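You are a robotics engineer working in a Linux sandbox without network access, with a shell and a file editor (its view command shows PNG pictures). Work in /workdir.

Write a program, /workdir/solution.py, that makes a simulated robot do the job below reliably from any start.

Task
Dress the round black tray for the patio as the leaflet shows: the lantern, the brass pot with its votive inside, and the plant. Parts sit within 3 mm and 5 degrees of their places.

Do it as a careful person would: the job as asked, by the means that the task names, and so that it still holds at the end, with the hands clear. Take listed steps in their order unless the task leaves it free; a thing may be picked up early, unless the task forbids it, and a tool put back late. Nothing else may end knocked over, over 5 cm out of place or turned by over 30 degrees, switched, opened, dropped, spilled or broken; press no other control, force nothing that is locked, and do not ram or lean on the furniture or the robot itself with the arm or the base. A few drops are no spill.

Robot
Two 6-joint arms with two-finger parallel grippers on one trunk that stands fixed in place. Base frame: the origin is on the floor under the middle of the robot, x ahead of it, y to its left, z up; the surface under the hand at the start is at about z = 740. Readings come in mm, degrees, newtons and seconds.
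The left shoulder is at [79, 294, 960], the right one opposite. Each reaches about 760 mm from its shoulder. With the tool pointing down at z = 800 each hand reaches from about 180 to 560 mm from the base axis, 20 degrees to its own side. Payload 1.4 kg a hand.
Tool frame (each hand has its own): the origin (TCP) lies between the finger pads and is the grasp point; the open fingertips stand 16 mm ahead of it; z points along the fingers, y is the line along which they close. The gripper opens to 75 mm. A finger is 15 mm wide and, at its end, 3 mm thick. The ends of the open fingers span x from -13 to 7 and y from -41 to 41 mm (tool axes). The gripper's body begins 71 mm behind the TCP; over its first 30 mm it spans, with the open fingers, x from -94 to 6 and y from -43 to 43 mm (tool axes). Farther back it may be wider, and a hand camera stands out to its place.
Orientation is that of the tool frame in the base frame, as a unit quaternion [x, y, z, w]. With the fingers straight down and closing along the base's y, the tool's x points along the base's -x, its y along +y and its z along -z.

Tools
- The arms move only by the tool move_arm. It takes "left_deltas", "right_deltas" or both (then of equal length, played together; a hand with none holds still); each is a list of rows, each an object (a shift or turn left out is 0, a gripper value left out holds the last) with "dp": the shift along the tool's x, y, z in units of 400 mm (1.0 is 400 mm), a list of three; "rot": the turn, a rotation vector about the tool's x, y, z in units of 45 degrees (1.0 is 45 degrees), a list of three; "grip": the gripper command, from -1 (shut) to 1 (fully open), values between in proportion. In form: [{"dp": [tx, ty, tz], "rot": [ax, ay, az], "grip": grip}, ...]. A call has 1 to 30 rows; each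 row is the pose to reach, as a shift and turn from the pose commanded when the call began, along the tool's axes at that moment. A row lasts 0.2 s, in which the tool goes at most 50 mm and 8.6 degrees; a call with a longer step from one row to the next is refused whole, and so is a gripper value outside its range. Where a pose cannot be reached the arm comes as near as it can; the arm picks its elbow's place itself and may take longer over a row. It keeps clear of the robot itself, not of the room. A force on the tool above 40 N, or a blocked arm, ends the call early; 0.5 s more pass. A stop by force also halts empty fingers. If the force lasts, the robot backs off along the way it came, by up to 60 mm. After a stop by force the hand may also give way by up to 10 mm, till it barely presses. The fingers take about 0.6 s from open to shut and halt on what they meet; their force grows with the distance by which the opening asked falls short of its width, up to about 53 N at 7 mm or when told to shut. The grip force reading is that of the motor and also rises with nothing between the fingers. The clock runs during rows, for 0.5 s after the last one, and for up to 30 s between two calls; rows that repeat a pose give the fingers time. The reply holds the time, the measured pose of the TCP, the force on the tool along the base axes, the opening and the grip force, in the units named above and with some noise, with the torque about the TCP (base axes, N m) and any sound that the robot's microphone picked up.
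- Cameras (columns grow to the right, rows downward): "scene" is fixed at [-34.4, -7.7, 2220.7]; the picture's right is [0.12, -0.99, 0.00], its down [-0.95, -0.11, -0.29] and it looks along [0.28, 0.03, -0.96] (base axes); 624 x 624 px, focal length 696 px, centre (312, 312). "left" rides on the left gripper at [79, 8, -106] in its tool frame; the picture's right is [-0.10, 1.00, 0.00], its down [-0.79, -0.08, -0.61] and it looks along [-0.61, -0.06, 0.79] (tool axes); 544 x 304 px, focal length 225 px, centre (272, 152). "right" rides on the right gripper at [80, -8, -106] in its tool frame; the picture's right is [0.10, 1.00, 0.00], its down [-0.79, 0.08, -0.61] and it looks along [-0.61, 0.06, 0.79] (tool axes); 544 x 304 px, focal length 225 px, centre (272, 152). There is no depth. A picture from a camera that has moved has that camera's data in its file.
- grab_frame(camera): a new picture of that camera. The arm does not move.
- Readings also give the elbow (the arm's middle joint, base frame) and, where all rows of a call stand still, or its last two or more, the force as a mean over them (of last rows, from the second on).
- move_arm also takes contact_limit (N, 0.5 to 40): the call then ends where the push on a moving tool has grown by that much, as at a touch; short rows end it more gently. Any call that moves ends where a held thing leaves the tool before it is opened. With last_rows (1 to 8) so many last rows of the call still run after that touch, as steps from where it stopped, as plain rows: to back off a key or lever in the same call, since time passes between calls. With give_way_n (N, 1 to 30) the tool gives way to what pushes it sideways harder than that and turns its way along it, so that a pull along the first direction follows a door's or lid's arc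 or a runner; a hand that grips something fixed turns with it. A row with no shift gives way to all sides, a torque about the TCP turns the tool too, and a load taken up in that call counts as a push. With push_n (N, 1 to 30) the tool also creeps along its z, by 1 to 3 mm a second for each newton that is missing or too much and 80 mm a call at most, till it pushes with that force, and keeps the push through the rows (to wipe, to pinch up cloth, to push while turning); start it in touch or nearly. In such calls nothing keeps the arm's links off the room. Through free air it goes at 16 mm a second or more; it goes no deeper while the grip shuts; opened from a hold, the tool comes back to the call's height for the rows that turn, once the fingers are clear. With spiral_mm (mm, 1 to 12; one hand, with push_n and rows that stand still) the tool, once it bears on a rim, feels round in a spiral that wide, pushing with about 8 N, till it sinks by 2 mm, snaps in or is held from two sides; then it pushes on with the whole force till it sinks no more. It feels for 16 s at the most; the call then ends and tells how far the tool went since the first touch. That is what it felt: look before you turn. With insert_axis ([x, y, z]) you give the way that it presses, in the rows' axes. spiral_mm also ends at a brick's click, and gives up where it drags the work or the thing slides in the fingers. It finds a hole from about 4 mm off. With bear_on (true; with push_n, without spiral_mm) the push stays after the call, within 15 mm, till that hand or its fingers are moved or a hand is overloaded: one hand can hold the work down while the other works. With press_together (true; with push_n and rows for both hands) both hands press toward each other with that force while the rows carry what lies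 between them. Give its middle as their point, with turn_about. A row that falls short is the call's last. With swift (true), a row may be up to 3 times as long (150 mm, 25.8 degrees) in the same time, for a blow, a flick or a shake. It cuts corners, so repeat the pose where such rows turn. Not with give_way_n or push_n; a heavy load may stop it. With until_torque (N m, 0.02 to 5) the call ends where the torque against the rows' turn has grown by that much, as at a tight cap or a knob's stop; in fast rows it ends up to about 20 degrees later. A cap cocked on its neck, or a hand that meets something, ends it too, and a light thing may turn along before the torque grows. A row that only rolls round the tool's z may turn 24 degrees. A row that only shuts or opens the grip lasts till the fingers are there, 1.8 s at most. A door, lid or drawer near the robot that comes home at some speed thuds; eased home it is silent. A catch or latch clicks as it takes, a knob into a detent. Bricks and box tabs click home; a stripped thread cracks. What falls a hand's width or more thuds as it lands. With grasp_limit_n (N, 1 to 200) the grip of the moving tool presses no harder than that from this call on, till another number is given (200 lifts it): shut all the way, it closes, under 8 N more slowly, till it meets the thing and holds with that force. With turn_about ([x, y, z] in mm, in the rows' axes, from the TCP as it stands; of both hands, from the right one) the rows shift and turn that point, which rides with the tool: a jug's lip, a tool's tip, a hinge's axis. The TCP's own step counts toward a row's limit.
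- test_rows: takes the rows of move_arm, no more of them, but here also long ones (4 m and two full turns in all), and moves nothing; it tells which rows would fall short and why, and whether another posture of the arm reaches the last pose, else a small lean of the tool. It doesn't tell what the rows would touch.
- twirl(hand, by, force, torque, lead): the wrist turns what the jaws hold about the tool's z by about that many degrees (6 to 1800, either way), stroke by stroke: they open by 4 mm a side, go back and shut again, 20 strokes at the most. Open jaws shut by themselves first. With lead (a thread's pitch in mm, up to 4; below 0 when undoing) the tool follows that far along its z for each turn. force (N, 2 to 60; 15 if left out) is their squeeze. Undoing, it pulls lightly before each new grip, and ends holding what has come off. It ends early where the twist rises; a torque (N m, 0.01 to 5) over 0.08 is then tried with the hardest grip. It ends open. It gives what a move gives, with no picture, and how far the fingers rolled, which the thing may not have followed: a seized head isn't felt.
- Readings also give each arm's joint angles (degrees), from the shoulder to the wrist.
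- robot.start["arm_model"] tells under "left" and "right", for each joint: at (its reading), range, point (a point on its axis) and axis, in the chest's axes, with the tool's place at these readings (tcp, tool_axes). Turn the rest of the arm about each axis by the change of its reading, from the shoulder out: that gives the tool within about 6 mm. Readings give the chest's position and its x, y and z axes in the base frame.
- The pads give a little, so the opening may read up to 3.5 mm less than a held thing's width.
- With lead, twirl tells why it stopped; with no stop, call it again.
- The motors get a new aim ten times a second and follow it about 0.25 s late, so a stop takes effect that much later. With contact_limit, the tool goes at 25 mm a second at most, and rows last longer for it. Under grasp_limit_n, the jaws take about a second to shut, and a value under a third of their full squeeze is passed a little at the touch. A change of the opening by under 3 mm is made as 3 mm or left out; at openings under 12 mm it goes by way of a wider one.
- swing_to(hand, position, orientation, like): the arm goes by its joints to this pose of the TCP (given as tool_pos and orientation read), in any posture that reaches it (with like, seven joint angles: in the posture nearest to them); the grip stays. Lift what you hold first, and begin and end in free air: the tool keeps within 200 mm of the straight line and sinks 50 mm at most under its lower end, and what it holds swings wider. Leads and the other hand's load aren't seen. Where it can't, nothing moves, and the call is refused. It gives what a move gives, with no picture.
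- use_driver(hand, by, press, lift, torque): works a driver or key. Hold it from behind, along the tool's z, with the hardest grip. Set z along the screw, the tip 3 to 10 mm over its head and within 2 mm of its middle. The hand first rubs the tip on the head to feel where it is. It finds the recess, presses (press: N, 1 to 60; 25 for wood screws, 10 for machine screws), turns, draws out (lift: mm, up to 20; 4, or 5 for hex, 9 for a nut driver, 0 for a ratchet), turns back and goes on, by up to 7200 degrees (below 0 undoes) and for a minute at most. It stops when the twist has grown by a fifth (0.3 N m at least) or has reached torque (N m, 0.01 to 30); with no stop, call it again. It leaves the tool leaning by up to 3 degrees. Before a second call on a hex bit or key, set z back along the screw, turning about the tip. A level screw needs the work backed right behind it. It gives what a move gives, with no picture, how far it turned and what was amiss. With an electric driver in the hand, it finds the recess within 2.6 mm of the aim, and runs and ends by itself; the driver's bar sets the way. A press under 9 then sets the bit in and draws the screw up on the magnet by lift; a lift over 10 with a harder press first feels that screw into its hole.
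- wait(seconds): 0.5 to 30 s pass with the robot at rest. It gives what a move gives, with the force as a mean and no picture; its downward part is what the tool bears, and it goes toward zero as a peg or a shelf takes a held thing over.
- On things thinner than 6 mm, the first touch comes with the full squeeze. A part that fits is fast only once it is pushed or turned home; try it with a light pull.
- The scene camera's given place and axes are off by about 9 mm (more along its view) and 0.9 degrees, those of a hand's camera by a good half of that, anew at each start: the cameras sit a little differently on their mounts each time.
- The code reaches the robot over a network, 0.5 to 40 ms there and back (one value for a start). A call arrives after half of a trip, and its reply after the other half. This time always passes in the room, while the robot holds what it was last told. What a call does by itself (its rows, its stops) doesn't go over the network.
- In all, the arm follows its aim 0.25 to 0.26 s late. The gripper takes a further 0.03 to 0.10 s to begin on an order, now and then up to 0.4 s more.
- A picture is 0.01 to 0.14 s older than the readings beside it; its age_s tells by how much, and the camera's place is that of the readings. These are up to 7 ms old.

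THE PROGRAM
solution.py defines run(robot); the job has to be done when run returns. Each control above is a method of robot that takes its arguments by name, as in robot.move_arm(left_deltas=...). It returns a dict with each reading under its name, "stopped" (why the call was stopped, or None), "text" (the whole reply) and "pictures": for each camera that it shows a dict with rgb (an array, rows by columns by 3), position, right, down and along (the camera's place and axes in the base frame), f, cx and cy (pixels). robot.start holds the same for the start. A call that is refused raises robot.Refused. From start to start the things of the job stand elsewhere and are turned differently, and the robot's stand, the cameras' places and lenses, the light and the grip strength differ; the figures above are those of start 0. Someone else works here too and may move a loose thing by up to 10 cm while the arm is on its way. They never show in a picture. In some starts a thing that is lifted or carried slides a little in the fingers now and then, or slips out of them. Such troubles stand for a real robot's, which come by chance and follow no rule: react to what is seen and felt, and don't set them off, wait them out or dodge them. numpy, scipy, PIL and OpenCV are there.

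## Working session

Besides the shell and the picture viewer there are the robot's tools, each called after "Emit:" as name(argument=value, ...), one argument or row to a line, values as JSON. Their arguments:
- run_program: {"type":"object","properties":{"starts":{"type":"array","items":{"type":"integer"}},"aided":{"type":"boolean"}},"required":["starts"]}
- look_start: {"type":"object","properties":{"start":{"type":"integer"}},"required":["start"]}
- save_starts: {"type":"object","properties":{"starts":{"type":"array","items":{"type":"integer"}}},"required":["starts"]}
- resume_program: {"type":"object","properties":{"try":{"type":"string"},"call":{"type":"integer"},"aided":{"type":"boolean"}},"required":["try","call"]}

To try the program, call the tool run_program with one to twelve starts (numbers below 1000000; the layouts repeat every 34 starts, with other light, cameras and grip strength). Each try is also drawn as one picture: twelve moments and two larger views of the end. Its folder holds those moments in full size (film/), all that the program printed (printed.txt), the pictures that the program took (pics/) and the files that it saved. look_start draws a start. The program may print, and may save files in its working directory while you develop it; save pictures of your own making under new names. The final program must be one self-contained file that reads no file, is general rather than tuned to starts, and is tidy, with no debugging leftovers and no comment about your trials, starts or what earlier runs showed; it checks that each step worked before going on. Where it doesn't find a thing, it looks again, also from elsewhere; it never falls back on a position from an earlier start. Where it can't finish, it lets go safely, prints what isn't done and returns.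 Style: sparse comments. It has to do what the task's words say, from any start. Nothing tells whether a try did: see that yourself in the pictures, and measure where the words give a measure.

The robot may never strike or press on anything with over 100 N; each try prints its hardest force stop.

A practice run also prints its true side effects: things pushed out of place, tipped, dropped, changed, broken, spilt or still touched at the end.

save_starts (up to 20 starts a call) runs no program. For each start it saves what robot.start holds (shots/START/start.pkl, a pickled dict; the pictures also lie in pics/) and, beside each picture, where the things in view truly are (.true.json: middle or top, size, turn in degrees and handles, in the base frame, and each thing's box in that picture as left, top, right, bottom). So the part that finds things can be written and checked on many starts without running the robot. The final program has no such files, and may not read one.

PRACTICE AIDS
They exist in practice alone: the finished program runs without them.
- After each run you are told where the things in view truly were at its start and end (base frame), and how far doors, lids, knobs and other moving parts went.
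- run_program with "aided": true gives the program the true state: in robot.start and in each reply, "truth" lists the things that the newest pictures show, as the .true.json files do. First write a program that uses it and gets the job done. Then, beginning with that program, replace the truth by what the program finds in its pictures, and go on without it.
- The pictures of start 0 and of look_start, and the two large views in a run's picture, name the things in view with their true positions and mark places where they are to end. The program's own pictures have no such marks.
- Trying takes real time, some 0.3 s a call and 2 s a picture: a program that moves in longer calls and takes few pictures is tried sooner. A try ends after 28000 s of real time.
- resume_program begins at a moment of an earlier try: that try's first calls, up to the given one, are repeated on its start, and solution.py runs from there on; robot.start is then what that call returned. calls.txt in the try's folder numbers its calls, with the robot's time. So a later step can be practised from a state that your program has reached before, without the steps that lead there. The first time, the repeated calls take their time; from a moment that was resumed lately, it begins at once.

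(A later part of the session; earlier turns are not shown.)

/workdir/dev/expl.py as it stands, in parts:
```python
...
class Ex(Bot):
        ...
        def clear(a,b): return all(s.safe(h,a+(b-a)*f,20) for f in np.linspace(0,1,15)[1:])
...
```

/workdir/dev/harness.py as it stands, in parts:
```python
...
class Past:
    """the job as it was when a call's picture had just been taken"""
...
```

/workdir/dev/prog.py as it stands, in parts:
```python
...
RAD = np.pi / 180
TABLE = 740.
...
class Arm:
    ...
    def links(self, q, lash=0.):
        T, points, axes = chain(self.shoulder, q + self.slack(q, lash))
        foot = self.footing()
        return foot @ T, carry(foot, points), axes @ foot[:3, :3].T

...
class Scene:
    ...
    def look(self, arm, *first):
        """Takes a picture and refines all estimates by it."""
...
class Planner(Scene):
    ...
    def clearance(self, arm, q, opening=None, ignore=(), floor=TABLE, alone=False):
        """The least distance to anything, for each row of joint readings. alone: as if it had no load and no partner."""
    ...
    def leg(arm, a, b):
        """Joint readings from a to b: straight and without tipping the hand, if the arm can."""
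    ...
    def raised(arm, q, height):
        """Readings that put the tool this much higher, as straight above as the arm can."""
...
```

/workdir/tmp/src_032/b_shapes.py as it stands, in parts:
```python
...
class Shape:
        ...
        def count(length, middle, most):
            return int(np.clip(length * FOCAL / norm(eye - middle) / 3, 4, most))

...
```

View /workdir/tmp/sheet.png

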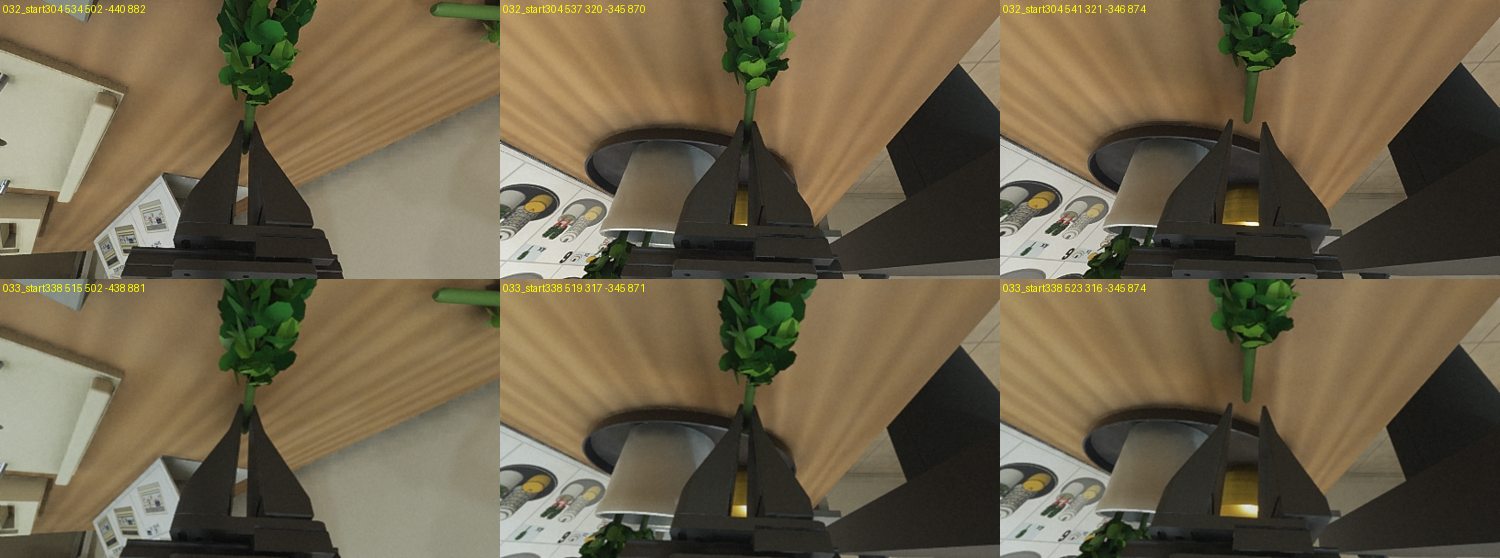

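```bash
cd /workdir; grep -v "^    \[" runs/033_start304/log.txt | awk -F'[][]' '$2>=222 && $2<=300' | grep -v "look " | cut -c1-170 | head -150
```

```text
[222]      | lantern base true [506  26 759] t0 y-101 err [ 1.7 -8.4 -0.7] t0.2 | candle true [506  26 797] t0 y-18 err [ 0.8 -7.8 -0.9] t0.2
[222] over candle [-0.74  0.46 -0.45] 0.23
[222] placed candle [('lantern base', np.float64(0.9)), ('candle', np.float64(0.3))]
[224]      | sleeve true [618 359 815] t0 y-17 err [ 4.2 -9.1 -0.5] t0.1
[224] choose sleeve left 0.41 pitch 32.0
[224] choose sleeve left 0.41 pitch 32.0
[226]      | sleeve true [618 359 815] t0 y-17 err [ 4.3 -9.1 -0.5] t0.1
[228]      | sleeve true [618 359 815] t0 y-17 err [ 4.2 -9.1 -0.5] t0.1
[230]      | sleeve true [618 359 815] t0 y-17 err [ 4.3 -9.1 -0.5] t0.1
[230] at grasp [-0.97 -1.3   0.13 -0.07  0.34 -1.07]
[232] gripped sleeve 6.2
[233]      | sleeve true [621 358 816] t1 y-15 err [  3.7 -10.   -1. ] t0.6
[235]      | sleeve true [621 358 840] t1 y-15 err [ 3.9 -9.8 -0.1] t0.4
[235] lifted sleeve 6.2 [-3.5  -1.96  1.79 -1.27  0.23 -2.91]
[237]      | lantern base true [506  26 759] t0 y-101 err [ 1.7 -8.3 -0.7] t0.2 | sleeve true [507  27 932] t0 y-47 err [ 2.3 -8.1  0.5] t0.4
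[239]      | lantern base true [506  26 759] t0 y-101 err [ 1.7 -8.3 -0.7] t0.2 | sleeve true [508  26 855] t0 y-47 err [ 2.  -8.5 -0.5] t0.7
[239] over sleeve [ 3.24 -0.34 28.23] 0.69
[241]      | lantern base true [506  26 759] t0 y-101 err [ 1.7 -8.3 -0.7] t0.2 | sleeve true [505  26 841] t0 y-47 err [ 1.7 -8.  -0.7] t0.0
[241] over sleeve [-0.96  0.24 13.96] 0.04
[243]      | lantern base true [506  26 759] t0 y-101 err [ 1.7 -8.3 -0.7] t0.2 | sleeve true [507  25 827] t0 y-47 err [ 1.7 -8.2 -0.2] t0.4
[243] over sleeve [ 1.45 -1.16  0.49] 0.37
[246]      | lantern base true [506  26 759] t0 y-101 err [ 1.7 -8.3 -0.7] t0.2 | sleeve true [504  27 929] t1 y-47 err [ 1.9 -8.1 -0.1] t0.2
[246] over sleeve [ -1.8    1.48 102.57] 0.21
[248]      | lantern base true [506  26 759] t0 y-101 err [ 1.5 -8.2 -0.7] t0.2 | sleeve true [504  28 928] t1 y-47 err [ 0.8 -9.  -0.5] t1.0
[248] over sleeve [ -3.87   1.75 101.18] 0.98
[251]      | lantern base true [506  26 759] t0 y-101 err [ 1.5 -8.2 -0.7] t0.2 | sleeve true [508  26 856] t1 y-47 err [ 2.  -8.6 -0.6] t1.1
[251] over sleeve [ 3.79 -0.89 29.11] 1.09
[253]      | lantern base true [506  26 759] t0 y-101 err [ 1.5 -8.2 -0.7] t0.2 | sleeve true [506  27 843] t0 y-47 err [ 1.9 -8.6 -0.8] t0.5
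[253] over sleeve [ 1.05  0.42 15.92] 0.5
[255]      | lantern base true [506  26 759] t0 y-101 err [ 1.5 -8.2 -0.7] t0.2 | sleeve true [505  27 842] t0 y-47 err [ 1.9 -8.3 -0.4] t0.3
[255] over sleeve [-0.25  0.73 15.3 ] 0.28
[257]      | lantern base true [506  26 759] t0 y-101 err [ 1.5 -8.2 -0.7] t0.2 | sleeve true [504  28 836] t0 y-47 err [ 2.3 -9.1 -0.9] t0.2
[257] over sleeve [-0.93  0.96  8.82] 0.19
[259]      | lantern base true [507  26 759] t0 y-101 err [ 0.5 -8.2 -0.7] t0.2 | sleeve true [504  27 836] t0 y-47 err [ 2.8 -8.4 -1.4] t0.3
[259] over sleeve [-0.43  0.64  8.28] 0.28
[262]      | lantern base true [507  26 759] t0 y-101 err [ 0.5 -8.2 -0.7] t0.2 | sleeve true [504  28 850] t0 y-47 err [ 1.5 -8.7 -0.3] t0.1
[262] over sleeve [-1.8   1.42 23.44] 0.15
[264]      | lantern base true [507  26 759] t0 y-101 err [ 0.5 -8.2 -0.7] t0.2 | sleeve true [506  27 841] t0 y-47 err [ 1.3 -8.7  0. ] t0.1
[264] over sleeve [-0.14  0.46 14.72] 0.08
[266]      | lantern base true [507  26 759] t0 y-101 err [ 0.5 -8.2 -0.7] t0.2 | sleeve true [504  28 836] t0 y-47 err [ 2.  -9.  -1.1] t0.1
[266] over sleeve [-1.42  1.21  8.55] 0.07
[269]      | lantern base true [507  26 759] t0 y-101 err [ 0.5 -8.2 -0.7] t0.2 | sleeve true [506  27 930] t0 y-47 err [ 2.2 -8.8 -0.4] t0.3
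[269] over sleeve [  1.     0.35 103.3 ] 0.27
[271]      | lantern base true [507  26 759] t0 y-101 err [ 0.8 -8.5 -0.7] t0.2 | sleeve true [507  27 929] t0 y-47 err [ 0.5 -8.6 -1. ] t0.5
[271] over sleeve [ -0.88   1.15 101.66] 0.54
[274]      | lantern base true [507  26 759] t0 y-101 err [ 0.8 -8.4 -0.7] t0.2 | sleeve true [506  29 853] t0 y-47 err [ 1.9 -9.1 -0.2] t0.8
[274] over sleeve [ 1.08  2.18 26.5 ] 0.8
[276]      | lantern base true [507  26 759] t0 y-101 err [ 0.8 -8.4 -0.7] t0.2 | sleeve true [504  28 840] t0 y-47 err [ 2.2 -9.2  0.2] t0.2
[276] over sleeve [-1.47  1.1  13.88] 0.18
[278]      | lantern base true [507  26 759] t0 y-101 err [ 0.8 -8.4 -0.7] t0.2 | sleeve true [504  28 839] t1 y-47 err [ 2.  -8.7 -0.7] t0.2
[278] over sleeve [-1.96  1.92 12.02] 0.19
[280]      | lantern base true [507  26 759] t0 y-101 err [ 0.8 -8.4 -0.7] t0.2 | sleeve true [505  27 841] t1 y-47 err [ 1.5 -8.3  0.3] t0.2
[280] over sleeve [-1.53  1.24 15.02] 0.16
[282]      | lantern base true [507  26 759] t0 y-101 err [ 0.8 -8.4 -0.7] t0.2 | sleeve true [504  27 836] t1 y-47 err [ 2.2 -8.3 -1.2] t0.1
[282] over sleeve [-1.71  1.19  8.5 ] 0.09
[285]      | lantern base true [507  26 759] t0 y-101 err [ 0.8 -8.4 -0.7] t0.2 | sleeve true [503  28 850] t1 y-48 err [ 1.6 -8.8 -0.9] t0.2
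[285] over sleeve [-3.38  1.93 22.83] 0.25
[287]      | lantern base true [507  26 759] t0 y-101 err [ 0.8 -8.4 -0.7] t0.2 | sleeve true [505  26 840] t1 y-48 err [ 2.3 -8.8 -0.5] t0.1
[287] over sleeve [-0.64 -0.2  13.19] 0.14
[289]      | lantern base true [507  26 759] t0 y-101 err [ 0.8 -8.4 -0.7] t0.2 | sleeve true [507  25 827] t0 y-48 err [ 1.6 -8.5 -0.3] t0.4
[289] over sleeve [ 1.29 -1.15  0.39] 0.37
[292]      | lantern base true [507  26 759] t0 y-101 err [ 0.8 -8.4 -0.7] t0.2 | sleeve true [506  25 850] t1 y-48 err [ 2.  -8.3  0.2] t0.2
[292] over sleeve [ 0.06 -0.69 23.87] 0.19
[294]      | lantern base true [507  26 759] t0 y-101 err [ 0.8 -8.4 -0.7] t0.2 | sleeve true [505  26 841] t1 y-48 err [ 2.3 -8.9 -0.4] t0.1
[294] over sleeve [-0.64 -0.41 14.34] 0.11
[296]      | lantern base true [507  26 759] t0 y-101 err [ 0.8 -8.4 -0.7] t0.2 | sleeve true [505  27 839] t1 y-48 err [ 1.5 -8.7 -0.7] t0.3
[296] over sleeve [-1.6   0.76 12.04] 0.25
[298]      | lantern base true [507  26 759] t0 y-101 err [ 0.8 -8.4 -0.7] t0.1 | sleeve true [504  27 836] t1 y-48 err [ 2.  -8.5 -1.6] t0.3
[298] over sleeve [-2.2   1.06  8.13] 0.33
[298] TROUBLE Trouble('the sleeve does not go into its place')
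[298] TROUBLE in recovery no free way for the left arm
[298] TROUBLE in recovery no free way for the left arm
```

```bash
cd /workdir && cat > t107.py <<'E'
import sys, re
run, a, b = sys.argv[1], int(sys.argv[2]), int(sys.argv[3])
true = ''
for line in open(f'runs/{run}/log.txt'):
    m = re.match(r'\s*\[(\d+)\]\s*(.*)', line)
    if not m or not a <= int(m[1]) <= b: continue
    t = m[2]
    if t.startswith('|'): true = ' '.join(x[:4] + y for x, y in re.findall(r'\| ([a-z ]+) true (\[[^\]]*\] t\d+)', t))
    elif t.startswith('over'): print(m[1], re.sub(r'\s+', ' ', t[5:]), true, err)
    elif t.startswith('play'): err = re.sub(r'\s+', ' ', t[t.index('err'):]) if len(sys.argv) > 4 else ''
    elif re.match('TROUBLE|gripped|placed|moved|CUT|choose|UNST', t): print(m[1], t[:110])
E
python t107.py 033_start304 236 298 e; python t107.py 033_start304 299 664 | cut -c1-100 | awk 'NR%1==0' | head -150
```

```text
239 sleeve [ 3.24 -0.34 28.23] 0.69 lant[506  26 759] t0 slee[508  26 855] t0 err [-0.01 -0.06 -0.14 -0.36 0.2 0.02] way [-1 1 1 -1 -1 0]
241 sleeve [-0.96 0.24 13.96] 0.04 lant[506  26 759] t0 slee[505  26 841] t0 err [ 0.12 0.12 -0.14 0.04 0. 0.02] way [ 0 1 1 -1 -1 0]
243 sleeve [ 1.45 -1.16 0.49] 0.37 lant[506  26 759] t0 slee[507  25 827] t0 err [ 0.02 0.16 -0.64 0.21 0.09 -0.02] way [ 0 1 1 -1 1 0]
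246 sleeve [ -1.8 1.48 102.57] 0.21 lant[506  26 759] t0 slee[504  27 929] t1 err [-0.07 -0.1 0.26 -0.06 -0.02 -0.01] way [ 0 0 1 1 0 -1]
248 sleeve [ -3.87 1.75 101.18] 0.98 lant[506  26 759] t0 slee[504  28 928] t1 err [-0.25 -0.24 0.39 -0.06 0.12 -0.27] way [ 1 1 -1 1 1 -1]
251 sleeve [ 3.79 -0.89 29.11] 1.09 lant[506  26 759] t0 slee[508  26 856] t1 err [-0.12 0.25 -0.56 0.26 -0.12 -0.02] way [-1 1 1 -1 1 -1]
253 sleeve [ 1.05 0.42 15.92] 0.5 lant[506  26 759] t0 slee[506  27 843] t0 err [ 0.09 -0.18 0.02 -0.21 -0.01 0.05] way [ 0 1 1 -1 -1 0]
255 sleeve [-0.25 0.73 15.3 ] 0.28 lant[506  26 759] t0 slee[505  27 842] t0 err [ 0.09 -0.16 0.07 -0.31 0.03 -0.03] way [ 0 1 -1 1 -1 -1]
257 sleeve [-0.93 0.96 8.82] 0.19 lant[506  26 759] t0 slee[504  28 836] t0 err [-0.12 -0.71 -1.1 1.54 0.15 0.02] way [-1 1 1 -1 0 -1]
259 sleeve [-0.43 0.64 8.28] 0.28 lant[507  26 759] t0 slee[504  27 836] t0 err [-0. -0.95 -1.04 1.5 0.01 0.11] way [-1 1 1 -1 0 0]
262 sleeve [-1.8 1.42 23.44] 0.15 lant[507  26 759] t0 slee[504  28 850] t0 err [ 0.18 -0.21 0.49 -0.37 -0.06 0.02] way [ 0 1 -1 1 0 0]
264 sleeve [-0.14 0.46 14.72] 0.08 lant[507  26 759] t0 slee[506  27 841] t0 err [ 0.08 -0.03 -0.11 -0.09 0.05 -0.05] way [ 0 1 1 -1 0 -1]
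266 sleeve [-1.42 1.21 8.55] 0.07 lant[507  26 759] t0 slee[504  28 836] t0 err [-0.14 -0.74 -1.17 1.8 -0.01 0.1 ] way [-1 1 1 -1 0 0]
269 sleeve [ 1. 0.35 103.3 ] 0.27 lant[507  26 759] t0 slee[506  27 930] t0 err [ 0.01 0.17 -0.12 -0.14 0.12 -0.05] way [ 0 1 0 -1 0 -1]
271 sleeve [ -0.88 1.15 101.66] 0.54 lant[507  26 759] t0 slee[507  27 929] t0 err [ 0.11 0.28 -0.41 -0.07 -0.09 0.1 ] way [ 1 1 -1 1 1 -1]
274 sleeve [ 1.08 2.18 26.5 ] 0.8 lant[507  26 759] t0 slee[506  29 853] t0 err [ 0.06 0.05 0.02 -0.02 0.22 -0.08] way [-1 1 1 -1 1 -1]
276 sleeve [-1.47 1.1 13.88] 0.18 lant[507  26 759] t0 slee[504  28 840] t0 err [ 0.21 -0.13 0.26 -0.33 -0.23 0.1 ] way [-1 1 1 -1 -1 0]
278 sleeve [-1.96 1.92 12.02] 0.19 lant[507  26 759] t0 slee[504  28 839] t1 err [ 0.18 0.11 0.27 -0.26 0.08 -0.02] way [-1 1 -1 1 1 -1]
280 sleeve [-1.53 1.24 15.02] 0.16 lant[507  26 759] t0 slee[505  27 841] t1 err [ 0.17 -0.11 -0.18 0.34 -0.09 -0.04] way [-1 0 -1 1 0 -1]
282 sleeve [-1.71 1.19 8.5 ] 0.09 lant[507  26 759] t0 slee[504  27 836] t1 err [ 0.13 -0.75 -1.12 2.01 -0.01 -0.04] way [-1 1 1 -1 0 0]
285 sleeve [-3.38 1.93 22.83] 0.25 lant[507  26 759] t0 slee[503  28 850] t1 err [ 0.09 -0.35 0.7 -0.08 -0.04 0.32] way [-1 1 -1 0 -1 1]
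287 sleeve [-0.64 -0.2 13.19] 0.14 lant[507  26 759] t0 slee[505  26 840] t1 err [ 0.05 -0.04 0.26 -0.13 0.15 -0.02] way [-1 1 1 -1 0 -1]
289 sleeve [ 1.29 -1.15 0.39] 0.37 lant[507  26 759] t0 slee[507  25 827] t0 err [ 0.1 -0.24 0.02 -0.04 0.02 0.05] way [ 0 1 1 -1 -1 0]
292 sleeve [ 0.06 -0.69 23.87] 0.19 lant[507  26 759] t0 slee[506  25 850] t1 err [-0.04 0.32 -0.6 0.52 0.07 -0.03] way [ 0 -1 1 -1 -1 0]
294 sleeve [-0.64 -0.41 14.34] 0.11 lant[507  26 759] t0 slee[505  26 841] t1 err [ 0.03 0.21 -0.24 0.3 0.09 0.02] way [ 0 0 1 -1 -1 0]
296 sleeve [-1.6 0.76 12.04] 0.25 lant[507  26 759] t0 slee[505  27 839] t1 err [ 0.1 0.08 0.26 -0.14 -0.12 -0.06] way [ 1 -1 1 -1 -1 0]
298 sleeve [-2.2 1.06 8.13] 0.33 lant[507  26 759] t0 slee[504  27 836] t1 err [-0.12 -0.68 -1.31 2.25 0.06 -0.2 ] way [-1 1 1 -1 1 0]
298 TROUBLE Trouble('the sleeve does not go into its place')
298 TROUBLE in recovery no free way for the left arm
298 TROUBLE in recovery no free way for the left arm
304 choose sleeve left 1.43 pitch 40.0
304 choose sleeve left 1.46 pitch 32.0
313 gripped sleeve 5.3
320 sleeve [ 0.34 -0.34 25.39] 0.35 lant[515  21 759] t0 slee[509  25 852] t0 
322 sleeve [-0.74 0.21 14.43] 0.17 lant[515  21 759] t0 slee[508  25 841] t0 
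324 sleeve [0.53 0.43 8.84] 0.35 lant[515  21 759] t0 slee[509  26 836] t0 
327 sleeve [ 0.66 1.4 104.67] 0.34 lant[515  21 759] t0 slee[509  26 932] t0 
329 sleeve [ -5.65 5.07 104.33] 0.23 lant[515  21 759] t0 slee[509  26 932] t0 
332 sleeve [ 1.23 1.53 28.73] 0.66 lant[515  21 759] t0 slee[514  23 856] t0 
334 sleeve [-0.87 1.29 14.86] 0.42 lant[515  21 759] t0 slee[512  23 842] t0 
336 sleeve [-1.05 0.67 8.66] 0.26 lant[515  21 759] t0 slee[512  22 836] t0 
338 sleeve [-0.86 0.41 8.56] 0.33 lant[515  20 759] t0 slee[512  22 836] t0 
341 sleeve [-0.98 1.44 24.53] 0.2 lant[515  20 759] t0 slee[512  23 852] t0 
343 sleeve [-1.78 1.59 14.68] 0.14 lant[515  20 759] t0 slee[512  23 841] t0 
345 sleeve [ 0.82 -0.12 15.82] 0.31 lant[515  20 759] t0 slee[514  21 843] t0 
347 sleeve [-4.08 2.22 12.6 ] 0.43 lant[515  20 759] t0 slee[510  23 839] t1 
349 sleeve [-1.33 0.41 14.88] 0.06 lant[515  20 759] t0 slee[512  22 842] t0 
351 sleeve [-1.69 -0.06 8.44] 0.2 lant[515  20 759] t0 slee[512  22 836] t0 
353 sleeve [-1.43 -0.33 8.56] 0.25 lant[515  20 759] t0 slee[512  22 836] t0 
356 sleeve [ 0.19 0.83 104.57] 0.35 lant[515  20 759] t0 slee[514  22 931] t0 
358 sleeve [ -1.51 1.26 104.11] 0.29 lant[515  20 759] t0 slee[514  21 931] t0 
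361 sleeve [ 0.16 1.06 25.82] 0.72 lant[515  20 759] t0 slee[513  22 853] t1 
363 sleeve [-2.1 0.26 13.13] 0.19 lant[515  20 759] t0 slee[512  21 840] t0 
365 sleeve [-1.87 0.12 12.34] 0.21 lant[515  20 759] t0 slee[513  20 839] t1 
367 sleeve [-0.06 -1.87 0.02] 0.43 lant[515  20 759] t0 slee[514  19 827] t0 
370 sleeve [-1.19 -0.83 24.43] 0.22 lant[515  20 759] t0 slee[513  20 851] t0 
372 sleeve [-2.05 1.57 14.69] 0.16 lant[515  20 759] t0 slee[512  22 842] t0 
374 sleeve [-1.8 0.5 14.31] 0.21 lant[515  20 759] t0 slee[513  21 842] t1 
376 sleeve [-3.01 0.97 8.05] 0.29 lant[515  20 759] t0 slee[511  22 836] t1 
379 sleeve [-1.7 0.37 24.73] 0.06 lant[515  20 759] t0 slee[513  21 852] t0 
381 sleeve [-0.29 -0.5 14.88] 0.05 lant[515  20 759] t0 slee[514  20 842] t0 
383 sleeve [-2.92 1.06 9.02] 0.37 lant[515  20 759] t0 slee[512  21 836] t1 
386 sleeve [ 1.16 -1.1 16.48] 0.33 lant[515  20 759] t0 slee[515  20 843] t0 
388 sleeve [-3.17 1.37 12.37] 0.43 lant[515  20 759] t0 slee[512  22 839] t1 
390 sleeve [ 1.05 -0.64 0.69] 0.16 lant[515  20 759] t0 slee[515  20 828] t0 
390 TROUBLE Trouble('the sleeve does not go into its place')
390 TROUBLE in recovery no free way for the left arm
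390 TROUBLE in recovery no free way for the left arm
396 choose sleeve left 2.19 pitch 40.0
396 choose sleeve right 2.05 pitch 40.0
404 gripped sleeve 6.8
407 moved sleeve 0.44 0.64 [-0.14  0.44  0.31  0.17 -0.14 -0.26]
411 sleeve [ 0.05 1.99 24.22] 0.5 lant[521  26 759] t0 slee[516  22 852] t0 
413 sleeve [-1.1 0.9 9.5] 0.09 lant[521  26 759] t0 slee[515  21 837] t0 
415 sleeve [0.6 3.67 8.74] 0.82 lant[521  26 759] t0 slee[516  23 836] t0 
418 sleeve [-4.82 -5.43 96.16] 1.25 lant[521  27 759] t0 slee[515  19 921] t1 
420 sleeve [-4.92 -6.95 93.21] 0.84 lant[521  27 759] t0 slee[514  19 920] t1 
423 sleeve [-0.6 0.79 22.05] 0.2 lant[521  27 759] t0 slee[520  28 850] t0 
425 sleeve [-0.1 2.9 13.61] 0.59 lant[521  27 759] t0 slee[519  28 841] t0 
427 sleeve [ 0.23 1.58 19.05] 0.74 lant[521  27 759] t0 slee[519  27 844] t0 
429 sleeve [-0.99 -1.36 16.39] 0.31 lant[521  27 759] t0 slee[518  24 843] t1 
431 sleeve [-1.72 3.15 8.29] 0.77 lant[521  27 759] t0 slee[518  27 836] t0 
434 sleeve [-2.82 -1.25 25.08] 0.22 lant[521  27 759] t0 slee[518  23 851] t1 
436 sleeve [-1.13 -2.69 10.04] 0.31 lant[521  27 759] t0 slee[519  23 837] t1 
438 sleeve [-1.91 -1.65 12.97] 0.33 lant[521  27 759] t0 slee[518  24 839] t1 
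440 sleeve [ 1.65 0.9 15.65] 0.36 lant[521  27 759] t0 slee[521  26 843] t1 
442 sleeve [-4.27 -1.94 12.72] 0.54 lant[521  27 759] t0 slee[515  24 838] t1 
444 sleeve [-1.99 4.34 7.84] 0.84 lant[521  27 759] t0 slee[517  29 836] t1 
447 sleeve [ -0.63 0.33 104.52] 0.05 lant[521  27 759] t0 slee[518  26 932] t1 
449 sleeve [ -3.54 -1.31 104.38] 0.51 lant[521  27 759] t0 slee[518  26 932] t1 
452 sleeve [-0.72 2.57 22.5 ] 0.42 lant[521  27 759] t0 slee[520  29 849] t0 
454 sleeve [-1.05 1.84 14.52] 0.23 lant[521  27 759] t0 slee[520  28 841] t1 
456 sleeve [-0.97 1.1 15.83] 0.16 lant[521  27 759] t0 slee[521  27 842] t1 
458 sleeve [-1.79 0.5 6.96] 0.64 lant[521  27 759] t0 slee[519  26 835] t1 
460 sleeve [-1.06 0.69 7.2 ] 0.66 lant[521  27 759] t0 slee[520  26 835] t1 
463 sleeve [-0.9 -1.89 19.46] 0.16 lant[521  27 759] t0 slee[520  24 846] t1 
465 sleeve [-3.22 -2.08 11.82] 0.45 lant[521  27 759] t0 slee[518  23 838] t1 
467 sleeve [-0.11 -0.48 15.06] 0.18 lant[521  27 759] t0 slee[521  25 841] t1 
469 sleeve [-0.59 -0.18 6.91] 0.05 lant[521  27 759] t0 slee[520  25 835] t1 
471 sleeve [-0.67 -0.31 6.63] 0.05 lant[521  27 759] t0 slee[520  25 835] t1 
474 sleeve [ 1.4 1.3 24.87] 0.46 lant[521  27 759] t0 slee[521  26 851] t1 
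476 sleeve [-2.85 -1.14 10.33] 0.47 lant[521  27 759] t0 slee[519  25 837] t1 
478 sleeve [-0.37 0.52 16.32] 0.19 lant[521  27 759] t0 slee[521  26 842] t1 
480 sleeve [0.66 2.8 6.7 ] 0.76 lant[521  27 759] t0 slee[522  26 834] t0 
480 TROUBLE Trouble('the sleeve does not go into its place')
480 TROUBLE in recovery no free way for the right arm
480 TROUBLE in recovery no free way for the right arm
485 choose sleeve left 2.0 pitch 32.0
485 choose sleeve left 2.48 pitch 32.0
495 gripped sleeve 6.2
497 CUT left stopped in row 19 (left hand): the held thing left the tool; the commanded pose is now 
497 TROUBLE Trouble('the left arm was stopped')
505 moved candle 0.36 0.94 [ 4.98 -5.43 -2.61 -0.08 -1.09  1.64]
509 choose sleeve left 2.51 pitch 40.0
509 choose sleeve right 2.56 pitch 48.0
517 gripped sleeve 7.9
524 sleeve [ 0.36 1.08 24.03] 0.4 lant[524  23 759] t0 slee[520  22 851] t0 
526 sleeve [-2.49 -2.04 12.91] 0.52 lant[524  23 759] t0 slee[517  20 839] t0 
528 sleeve [-0.56 -1.47 13.11] 0.2 lant[524  23 759] t0 slee[518  20 839] t0 
530 sleeve [-1.59 -1.45 14.07] 0.47 lant[524  23 759] t0 slee[518  21 841] t0 
532 sleeve [4.85 7.13 9.18] 1.6 lant[524  23 759] t0 slee[523  27 836] t2 
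535 sleeve [ 0.16 2.32 106. ] 0.34 lant[524  23 759] t0 slee[520  24 934] t1 
537 sleeve [ -2.93 1.34 107.99] 0.87 lant[524  23 759] t0 slee[520  24 935] t1 
540 moved sleeve 0.55 0.73 [ 0.46  0.19  1.65 -0.71  1.93  0.01]
540 sleeve [-0.64 3.5 24.53] 1.26 lant[524  23 759] t0 slee[521  20 848] t1 
542 sleeve [-0.43 -1.94 14.39] 0.06 lant[524  23 759] t0 slee[521  17 838] t0 
544 sleeve [-0.96 -1.41 14.12] 0.19 lant[524  23 759] t0 slee[520  17 837] t0 
546 sleeve [-0.62 -1.34 14.49] 0.19 lant[524  23 759] t0 slee[521  18 837] t0 
548 sleeve [1.74 3.55 4.14] 0.72 lant[524  23 759] t0 slee[522  21 828] t1 
551 sleeve [-3.52 0.33 22.99] 0.48 lant[524  23 759] t0 slee[518  19 846] t0 
553 sleeve [-0.58 2.18 14.09] 0.14 lant[524  23 759] t0 slee[520  20 837] t0 
555 sleeve [-1.97 1.34 13.74] 0.24 lant[524  23 759] t0 slee[519  19 836] t0 
557 sleeve [-1.02 1.34 15.5 ] 0.13 lant[524  23 759] t0 slee[520  19 838] t1 
559 sleeve [1.39 3.61 4.38] 0.98 lant[524  23 759] t0 slee[522  21 828] t1 
562 sleeve [ -0.21 0.67 103.59] 0.04 lant[524  23 759] t0 slee[522  19 927] t1 
564 sleeve [ -1.86 -3.34 102.41] 1.44 lant[524  23 759] t0 slee[522  19 928] t1 
567 sleeve [-2.25 2.81 25.11] 0.99 lant[524  23 759] t0 slee[521  20 848] t1 
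569 sleeve [ 1.13 -0.06 14.64] 0.61 lant[524  23 759] t0 slee[523  18 838] t1 
571 sleeve [-0.25 -0.6 16. ] 0.22 lant[524  23 759] t0 slee[522  18 839] t1 
573 sleeve [ 8.37 4.21 11.44] 2.18 lant[524  23 759] t0 slee[528  21 836] t3 
575 sleeve [-0.42 0.59 24.8 ] 0.54 lant[524  23 759] t0 slee[521  18 848] t1 
577 sleeve [-2.37 0.21 12.94] 0.16 lant[524  23 759] t0 slee[520  18 836] t1 
579 sleeve [-2.49 0.64 13.08] 0.17 lant[524  23 759] t0 slee[520  19 837] t0 
581 sleeve [-1.43 -0.43 14.89] 0.12 lant[524  23 759] t0 slee[521  17 838] t0 
583 sleeve [ 8.42 4.5 12.29] 2.16 lant[524  23 759] t0 slee[529  21 836] t3 
585 sleeve [ 0.39 0.4 26.26] 0.08 lant[524  23 759] t0 slee[523  18 849] t1 
587 sleeve [-0.04 0.03 13.95] 0.32 lant[524  23 759] t0 slee[522  17 837] t1 
589 sleeve [ 7.26 4.76 11.74] 1.92 lant[524  23 759] t0 slee[528  21 836] t3 
589 TROUBLE Trouble('the sleeve does not go into its place')
589 TROUBLE in recovery no free way for the right arm
589 TROUBLE in recovery no free way for the right arm
594 choose sleeve right 2.08 pitch 40.0
594 choose sleeve left 3.55 pitch 40.0
604 gripped sleeve 6.2
611 sleeve [ 0.69 -1.8 23.79] 0.23 lant[526  16 759] t0 slee[524  21 850] t1 
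613 sleeve [-0.66 0.19 13.22] 0.23 lant[526  16 759] t0 slee[523  23 840] t1 
615 sleeve [ 2.87 -3.9 9.36] 1.08 lant[526  16 759] t0 slee[525  20 836] t0 
618 sleeve [ 2.8 -2.16 106.68] 0.82 lant[526  16 759] t0 slee[525  21 932] t0 
620 sleeve [ -1.46 5.25 105.44] 0.18 lant[526  16 759] t0 slee[525  22 933] t0 
623 sleeve [-3.47 4.47 23.41] 0.21 lant[526  16 759] t0 slee[523  21 851] t1 
625 sleeve [-1.76 1.94 13.62] 0.11 lant[526  16 759] t0 slee[524  19 840] t1 
627 sleeve [-1.87 2.04 11.92] 0.29 lant[526  16 759] t0 slee[524  18 839] t1 
629 sleeve [-1.59 0.06 14.63] 0.1 lant[526  16 759] t0 slee[524  17 841] t1 
631 sleeve [ 1.45 -1.49 0.56] 0.33 lant[526  16 759] t0 slee[527  16 827] t0 
634 sleeve [-2.54 0.58 22.09] 0.3 lant[526  16 759] t0 slee[523  18 849] t1 
636 sleeve [-0.56 -0.53 14.36] 0.08 lant[526  16 759] t0 slee[525  17 841] t1 
638 sleeve [-5.73 2.64 9.53] 0.92 lant[526  16 759] t0 slee[521  19 836] t2 
641 sleeve [ 0.31 -0.64 15.25] 0.13 lant[526  16 759] t0 slee[526  17 842] t1 
643 sleeve [ 0.55 -0.31 15.51] 0.14 lant[526  16 759] t0 slee[526  17 842] t1 
645 sleeve [ 1.17 -0.79 0.44] 0.28 lant[526  16 759] t0 slee[527  16 827] t0 
648 sleeve [ -0.98 0.89 104.23] 0.11 lant[526  16 759] t0 slee[525  18 931] t1 
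650 sleeve [ -2.69 2.93 103.28] 0.76 lant[526  16 759] t0 slee[524  18 931] t1 
653 sleeve [ 0.28 1.68 23.36] 0.13 lant[526  16 759] t0 slee[526  17 851] t0 
655 sleeve [ 0.32 -0.43 14.34] 0.35 lant[526  16 759] t0 slee[526  16 841] t0 
657 sleeve [ 0.02 0.46 14.04] 0.32 lant[526  16 759] t0 slee[525  16 841] t0 
659 sleeve [ 0.45 -0.07 1.17] 0.5 lant[526  16 759] t0 slee[525  16 828] t0 
664 sleeve [-0.02 0.08 0.31] 0.12 lant[526  16 759] t0 slee[526  17 827] t0 
664 placed sleeve [('lantern base', np.float64(22.2)), ('candle', np.float64(22.5)), ('sleeve', np.f
664 UNSTACK lantern base
```

```bash
cd /workdir && cat > t108.py <<'E'
import sys, re, glob, collections, numpy as np
DEPTH = {'sleeve': 8.5, 'candle': 20.5, 'votive': 7.5, 'pot lid': 7, 'lantern lid': 7}
res = collections.defaultdict(list)
for f in sorted(glob.glob('runs/0*/log.txt')):
    run = f.split('/')[1]
    if run < (sys.argv[1] if len(sys.argv) > 1 else '027'): continue
    seq = collections.defaultdict(str); blocked = False
    for line in open(f):
        m = re.match(r'\s*\[(\d+)\]\s*(.*)', line)
        if not m: continue
        t = m[2]
        o = re.match(r'over ([a-z ]+) \[(.*)\] (\S+)', t)
        if o and o[1] in DEPTH:
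            x, y, z = map(float, o[2].split()); d = DEPTH[o[1]]
            if z < 3: seq[o[1]] += 'S%.1f ' % np.hypot(x, y)
            elif d - 2.8 < z < d + 1.5: seq[o[1]] += 'r '
        p = re.match(r'placed ([a-z ]+) \[', t)
        if p and p[1] in DEPTH: res[p[1]].append((run, seq.pop(p[1], '')))
        if t.startswith('TROUBLE Trouble') and ('does not go' in t or 'not in its place' in t):
            for k in DEPTH:
                if k in t: seq[k] += 'X '
for k, v in res.items():
    n = len(v); print('==', k, n, 'rim', sum(s.count('r') for _, s in v), 'seated', sum(s.count('S') for _, s in v) - n, 'X', sum(s.count('X') for _, s in v), 'first-time', sum(len(s.split()) == 2 for _, s in v))
    for run, s in v:
        if len(s.split()) > 4: print('  ', run, s[:150])
E
python t108.py; sed -n 128,168p src/b_shapes.py
```

```text
== votive 36 rim 2 seated 64 X 0 first-time 12
   027_start136 S1.0 S1.2 S1.9 S1.3 S1.1 S0.5 
== candle 35 rim 3 seated 38 X 0 first-time 30
== sleeve 35 rim 37 seated 59 X 4 first-time 17
   027_start134 S2.3 r S2.4 S1.7 S0.8 
   031_start208 r S2.2 S3.1 S1.7 S1.1 
   031_start216 r r r r S0.8 S0.4 
   033_start304 S1.9 r r r r S1.7 r X r r r r r S1.9 r r S1.2 X r r r r r r r r r X r X r S2.1 r S1.4 S0.5 S0.1 
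   033_start304 S1.3 r S1.6 S1.2 S0.9 
   033_start310 S2.3 S2.8 S3.8 S1.6 S1.1 
== pot lid 36 rim 2 seated 83 X 2 first-time 6
   028_start155 S1.4 S1.3 S1.5 S1.5 S1.4 S1.3 X S0.8 S0.8 S0.4 
   031_start216 S1.8 S1.5 S0.8 S1.6 S0.5 S0.3 
   033_start339 S2.1 S1.7 S1.8 S2.0 S0.4 S1.6 X S0.5 S0.5 
== lantern lid 34 rim 0 seated 35 X 0 first-time 33
HOLES = circle(34.6, 78.1, (45 + 90 * np.arange(4)) * RAD)
SOCKETS = circle(56.6, 40., (45 + 90 * np.arange(4)) * RAD)
FINGER = np.array([[-42, 0, -37.9], [-16.7, 0, 1.6], [-4.5, 0, 15.4], [5.7, 0, 15.3], [7.2, 2.1, 14.1],
                   [9.3, 5.7, -15.4], [12.5, 18.1, -53.8], [17.4, 15.1, -63.2]])
OPEN = 75.
LEAVES, SPRIG_DEPTH = 101., 34.

SHAPES = {
    'tray': Shape(
        [(0, 0), (159.5, 0), (161, 19.5), (157.5, 19.5), (156, 6), (0, 6)],
        [(160.7, 18, DARK, IN, FAR), (159, 3.5, DARK, IN, NEAR), (155, 8.3, PALE, IN, FAR)],
        paint=[(130, 6, 'black'), (60, 6, 'black')]),
    'lantern base': Shape(
        [(0, 0), (56, 0), (59.5, 4), (59.5, 15.5), (56.2, 15.5), (56.2, 7), (28.2, 7), (28.2, 27.5), (25.3, 27.5), (25.3, 7), (0, 7)],
        [(59.25, 15.3, PALE, IN, ALL), (56.2, 15.1, PALE, OUT, FAR), (28.1, 27.3, PALE, IN, ALL), (25.4, 27.3, PALE, OUT, ALL)],
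        paint=[(52, 10, 'white'), (35, 10, 'white'), (4, 20, 'white')], kg=.17),
    'candle': Shape(
        [(0, 0), (23, 0), (23, 79.5), (4, 78), (3, 90), (0, 90)],
        [(22.4, 79.5, PALE, IN, FAR), (22.9, 1.3, PALE, IN, NEAR)], [(23, 6, 23, 76, PALE), (3.8, 81, 2.4, 88, GOLD)],
        paint=[(14, 79, 'cream'), (14, 40, 'cream'), (14, 5, 'cream')], kg=.08, fades=PALE, waist=40),
    'sleeve': Shape(
        [(48.2, 0), (54, 0), (54, 149.5), (48.2, 149.5), (48.2, 0)],
        [(54.1, 148.8, PALE, IN, ALL), (48.2, 149.4, PALE, OUT, ALL), (53.8, .9, PALE, IN, NEAR)], [(54, 5, 54, 145, PALE)],
        paint=[(51, 149, 'white')], kg=.36, waist=75),
    'lantern lid': Shape(
        [(0, 0), (47, 0), (47, 6), (55, 6), (55, 10.5), (41, 15), (40, 21), (9, 25), (11, 27), (11, 42.5), (0, 42.5)],
        [(55.3, 10.2, PALE, IN, ALL), (40.9, 20.9, PALE, IN, NEAR), (41.2, 16.4, PALE, OUT, NEAR),
         (11.8, 41.2, PALE, OUT, FAR), (10.9, 25.9, PALE, OUT, NEAR)],
        paint=[(48, 12, 'white'), (30, 22, 'white'), (5, 42, 'black')], kg=.13),
    'pot': Shape(
        [(0, 0), (42, 0), (52, 16), (52.5, 61.5), (48.6, 61.5), (48.6, 20), (41, 4.5), (23, 4.5), (23, 12), (21, 12), (21, 4.5), (0, 4.5)],
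        [(52.3, 61.3, BRASS, IN, ALL), (49, 61.1, BRASS, OUT, ALL), (41.2, 5, BRASS, IN, FAR),
         (22.3, 12.2, BRASS, OUT, FAR), (20, 5, BRASS, IN, FAR)],
        [(52.2, 20, 52.3, 58, BRASS)], paint=[(46, 60, 'brass'), (25, 30, 'brass')], kg=.2, waist=34),
    'votive': Shape(
        [(0, 0), (20, 0), (20, 43.5), (17.5, 43.5), (17.5, 37), (0, 37)],
        [(19.8, 43, PINK, IN, FAR), (17.8, 37.3, GREEN, IN, FAR), (17.6, 43, GREEN, IN, NEAR), (19.5, .8, PINK, IN, NEAR)],
        [(20, 4, 20, 40, PINK)], paint=[(18.5, 42, 'pink'), (7, 40, 'cream')], kg=.05, fades=PINK, waist=22),
    'pot lid': Shape(
        [(0, 0), (47.5, 0), (47.5, 5), (52.3, 5), (52.3, 9.5), (40, 19), (30, 23), (5, 28), (8.3, 32), (8.3, 44), (0, 44.5)],
        [((52.1, 47, 40, 30), (9.5, 14.6, 19.6, 23), GOLD, IN, ALL), ((8.6, 8.6, 7.9, 6.3), (31.4, 42.7, 44.4, 45.2), ANY, EITHER, ALL)],
```

```bash
cd /workdir && cat > t109.py <<'E'
import sys, numpy as np
sys.path.insert(0, '/workdir/dev')
import prog as P, harness as H
from prog import *
np.set_printoptions(precision=1, suppress=True, linewidth=200)
past = H.Past('033_start304')
job, arm, first = past.at(298)
job.look(arm, *first)
print(arm.name, arm.held.name, arm.q / RAD, job.clearance(arm, arm.q[None], floor=TABLE + 14))
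for h in (5, 15, 30, 50, 75, 105, 140, 190):
    q = job.raised(arm, arm.q, h); leg = job.leg(arm, arm.q, q)
    print(h, arm.links(q)[0][:3, 3], job.clearance(arm, leg, floor=TABLE + 14))
E
OMP_NUM_THREADS=1 python t109.py 2>&1 | tail; python t107.py 033_start304 298 320; grep -v "^    \[" runs/033_start304/log.txt | awk -F'[][]' '$2>=298 && $2<=318' | grep -E "true|grasp" | cut -c1-150;  awk -F'[][]' '$2>=298 && $2<=304' runs/033_start304/log.txt | grep -E "play|go " | cut -c1-170
```

```text
[0] look 1 left slee:165/82 leat:63/92 plar:78/99
left sleeve [-27.6  34.9  79.7  31.3   3.7   0.7] [-7.]
5 [522.6  66.4 903.9] [-7. -7. -7.]
15 [522.6  66.4 913.9] [-7. -7. -7. -7.]
30 [522.6  66.4 928.9] [-7.  -7.  -7.  -7.  -6.5]
50 [522.6  66.4 948.9] [-7.  -7.  -7.  -7.  -6.5 -6.5]
75 [522.6  66.4 973.9] [-7.  -7.  -7.  -6.5 -6.5 -6.5 -6.5  3.2]
105 [ 522.6   66.4 1003.9] [-7.  -7.  -7.  -6.5 -6.5 -6.5 -1.5 10.  17.4 26.1]
140 [ 522.6   66.4 1038.9] [-7.  -7.  -7.  -6.5 -6.5 -6.5 -1.5 10.  17.4 26.1 36.7 47.  55.1]
190 [ 486.9   84.4 1088.9] [ -7.   -9.  -11.5 -14.5 -17.   -7.5  -1.5   6.5  19.4  32.4  44.2  52.6  61.1  69.8  76.2  74.5]
[298]      | lantern base true [507  26 759] t0 y-101 err [ 0.8 -8.4 -0.7] t0.1 | sleeve true [504  27 836] t1 y-48 err [ 2.  -8.5 -1.6] t0.3
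[304]      | sleeve true [509  24 827] t0 y-41 err [-1.3 -8.7  1.5] t1.9
[307]      | sleeve true [509  24 827] t0 y-41 err [-1.  -8.4  0.7] t0.9
[309]      | sleeve true [509  24 827] t0 y-41 err [-0.8 -8.4  0.5] t0.6
[311]      | sleeve true [509  24 827] t0 y-41 err [-0.6 -8.4  0.4] t0.4
[311] at grasp [ 1.2   1.19  1.16 -0.14  0.16  0.71]
[314]      | sleeve true [514  23 829] t2 y-36 err [ 0.9 -8.7  0.1] t2.2
[316]      | sleeve true [514  24 932] t2 y-36 err [ 1.3 -9.1  0.6] t2.2
[318]      | lantern base true [515  21 759] t0 y-95 err [-4.5 -4.8 -0.7] t0.1 | sleeve true [509  24 931] t0 y-52 err [ 1.7 -8.3 -0.1] t0.4
[298] TROUBLE Trouble('the sleeve does not go into its place')
    [299] play l 5 q [-27.49  34.69  79.8   31.     3.6    0.7 ] err [ 0.08 -0.23  0.07 -0.29 -0.12 -0.  ] way [0 0 0 0 0 0]
    [301] play l 11 q [-27.31  33.45  73.34  38.46   3.5    0.7 ] err [ 0.04 -0.12  0.72 -0.37  0.03 -0.05] way [ 1 -1 -1  1  0  0]
    [301] go left 1 [ 151.34  520.85 1036.97] [72. -5. 95. 80.  0.  0.]
    [302] play l 27 q [71.8  -4.8  95.39 79.79 -0.1  -0.1 ] err [-0.2   0.2   0.39 -0.21 -0.1  -0.1 ] way [ 1  1 -1  1 -1  1]
    [302] go right 1 [509.5  -50.69 979.54] [16.62 41.23 57.99 64.66 28.94 93.08]
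    [303] play r 28 q [16.72 41.37 58.1  64.12 29.11 93.3 ] err [ 0.09  0.15  0.11 -0.54  0.16  0.21] way [ 1  1 -1  1  1  1]
    [304] go right 1 [ 133.19 -521.16 1032.99] [-72.  -5.  95.  80.   0.   0.]Traceback (most recent call last):
  File "/workdir/t107.py", line 9, in <module>
    elif t.startswith('over'): print(m[1], re.sub(r'\s+', ' ', t[5:]), true, err)
                                                                             ^^^
NameError: name 'err' is not defined
```

```bash
cd /workdir && cat > t110.py <<'E'
import sys, re, glob, collections, numpy as np
DEPTH = {'sleeve': 8.5, 'candle': 20.5, 'votive': 7.5, 'pot lid': 7, 'lantern lid': 7}
pairs = collections.defaultdict(list); steps = collections.defaultdict(list)
for f in sorted(glob.glob('runs/0*/log.txt')):
    run = f.split('/')[1]
    if run < '027': continue
    seq = collections.defaultdict(list); prev = {}
    for line in open(f):
        m = re.match(r'\s*\[(\d+)\]\s*(.*)', line)
        if not m: continue
        t = m[2]
        o = re.match(r'over ([a-z ]+) \[(.*)\] (\S+)', t)
        if o and o[1] in DEPTH:
            v = np.array(list(map(float, o[2].split()))); d = DEPTH[o[1]]; p = prev.get(o[1])
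            if p is not None and p[2] > d + 1.5 - 9 * (d > 12) and v[2] < d + 1.5 - 10 * (d > 12):
                seq[o[1]].append((p, v, v[2] < 3))
            prev[o[1]] = v
        g = re.match(r'gripped ([a-z ]+) \d', t)
        if (g and g[1] in DEPTH) or t.startswith('END'):
            for k, s in seq.items():
                if len(s) > 2 and run != '033_start304': print(run[:3], run[9:], k, ' | '.join('%.1f,%.1f>%.1f,%.1f%s' % (*p[:2], *v[:2], '' if ok else 'R') for p, v, ok in s))
                good = [v[:2] for p, v, ok in s if ok]
                pairs[k] += list(zip(good, good[1:]))
                steps[k] += [(p[:2], v[:2]) for p, v, ok in s[:1] if ok]
            seq.clear(); prev.clear()
for k, p in pairs.items():
    if p:
        a, b = np.array(p).transpose(1, 0, 2); print(k, len(p), 'regression of next landing on last', (a * b).sum() / (a * a).sum())
for k, p in steps.items():
    a, b = np.array(p).transpose(1, 0, 2); print(k, len(p), 'first landing mean', b.mean(0).round(2), 'sd', b.std(0).round(2), 'on start', ((a * b).sum() / (a * a).sum()).round(2))
E
python t110.py
```

```text
027 134 sleeve 1.3,0.2>2.1,-1.0 | 5.3,-2.0>-4.7,2.0R | -0.8,0.3>2.1,-1.2 | 0.1,-0.9>1.6,-0.4
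027 136 votive 0.7,0.3>-0.9,0.4 | -1.0,-0.5>-0.7,0.9 | 0.2,-0.7>-1.2,1.4 | -0.6,0.7>-0.9,0.9
028 152 sleeve -1.5,1.0>0.9,-0.6 | 0.6,0.2>0.8,-0.1 | -0.2,0.5>0.1,0.0
028 155 pot lid -1.0,1.1>1.4,-0.3 | 0.3,0.6>-0.0,-1.3 | -0.9,0.2>1.4,-0.7 | 0.0,0.2>0.8,-1.3 | -0.1,1.0>1.4,-0.1 | -0.9,1.0>1.3,-0.4
028 200 votive 0.3,-0.4>-0.8,0.3 | 0.3,-1.0>-0.9,0.6 | -0.6,0.7>-0.5,0.7
031 208 sleeve 0.6,-0.2>6.5,-3.8R | -1.9,2.0>2.1,-0.5 | -0.3,0.8>2.4,-1.9 | 0.0,0.3>1.3,-1.1
031 216 sleeve -1.7,1.1>-1.2,1.0R | -0.9,0.6>-1.4,0.8R | -0.4,1.5>0.4,0.7
031 216 pot lid 0.2,-0.2>1.6,-0.7 | 0.5,-0.4>1.5,-0.1 | -0.4,1.0>0.7,-0.5 | -0.8,0.5>1.6,-0.3 | -0.2,0.2>0.5,-0.2
033 310 sleeve -0.7,0.9>2.1,-1.0 | -2.0,0.9>2.0,-1.9 | -0.7,0.9>3.3,-1.9 | 0.2,-1.1>0.9,-1.3
033 310 lantern lid 0.3,-0.6>1.8,-0.6 | 0.7,-0.2>1.5,1.0R | -0.2,1.0>0.7,0.5
033 338 sleeve 0.7,0.3>0.7,-1.3 | -2.3,0.8>1.9,-1.5 | -0.2,-1.6>0.2,-1.3
033 339 pot lid -0.7,0.5>0.9,-1.9 | -0.9,1.2>1.6,-0.4 | -0.8,0.3>1.2,-1.3 | -0.1,0.7>1.6,-1.2 | -0.1,0.1>2.0,-1.3R | -0.6,1.5>0.3,0.2
votive 12 regression of next landing on last 0.6012564051081339
candle 3 regression of next landing on last 0.041723261240553054
sleeve 21 regression of next landing on last 0.6844669964959805
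pot lid 17 regression of next landing on last 0.4337237071407569
lantern lid 1 regression of next landing on last 0.23494211733124543
votive 34 first landing mean [-0.71  0.77] sd [0.38 0.61] on start -0.05
candle 30 first landing mean [ 0.22 -0.03] sd [0.61 0.49] on start 0.62
sleeve 27 first landing mean [ 0.7  -0.35] sd [0.76 0.6 ] on start -0.21
pot lid 33 first landing mean [0.04 0.05] sd [0.78 0.72] on start 0.21
lantern lid 34 first landing mean [ 0.01 -0.07] sd [0.74 0.55] on start 0.42
```

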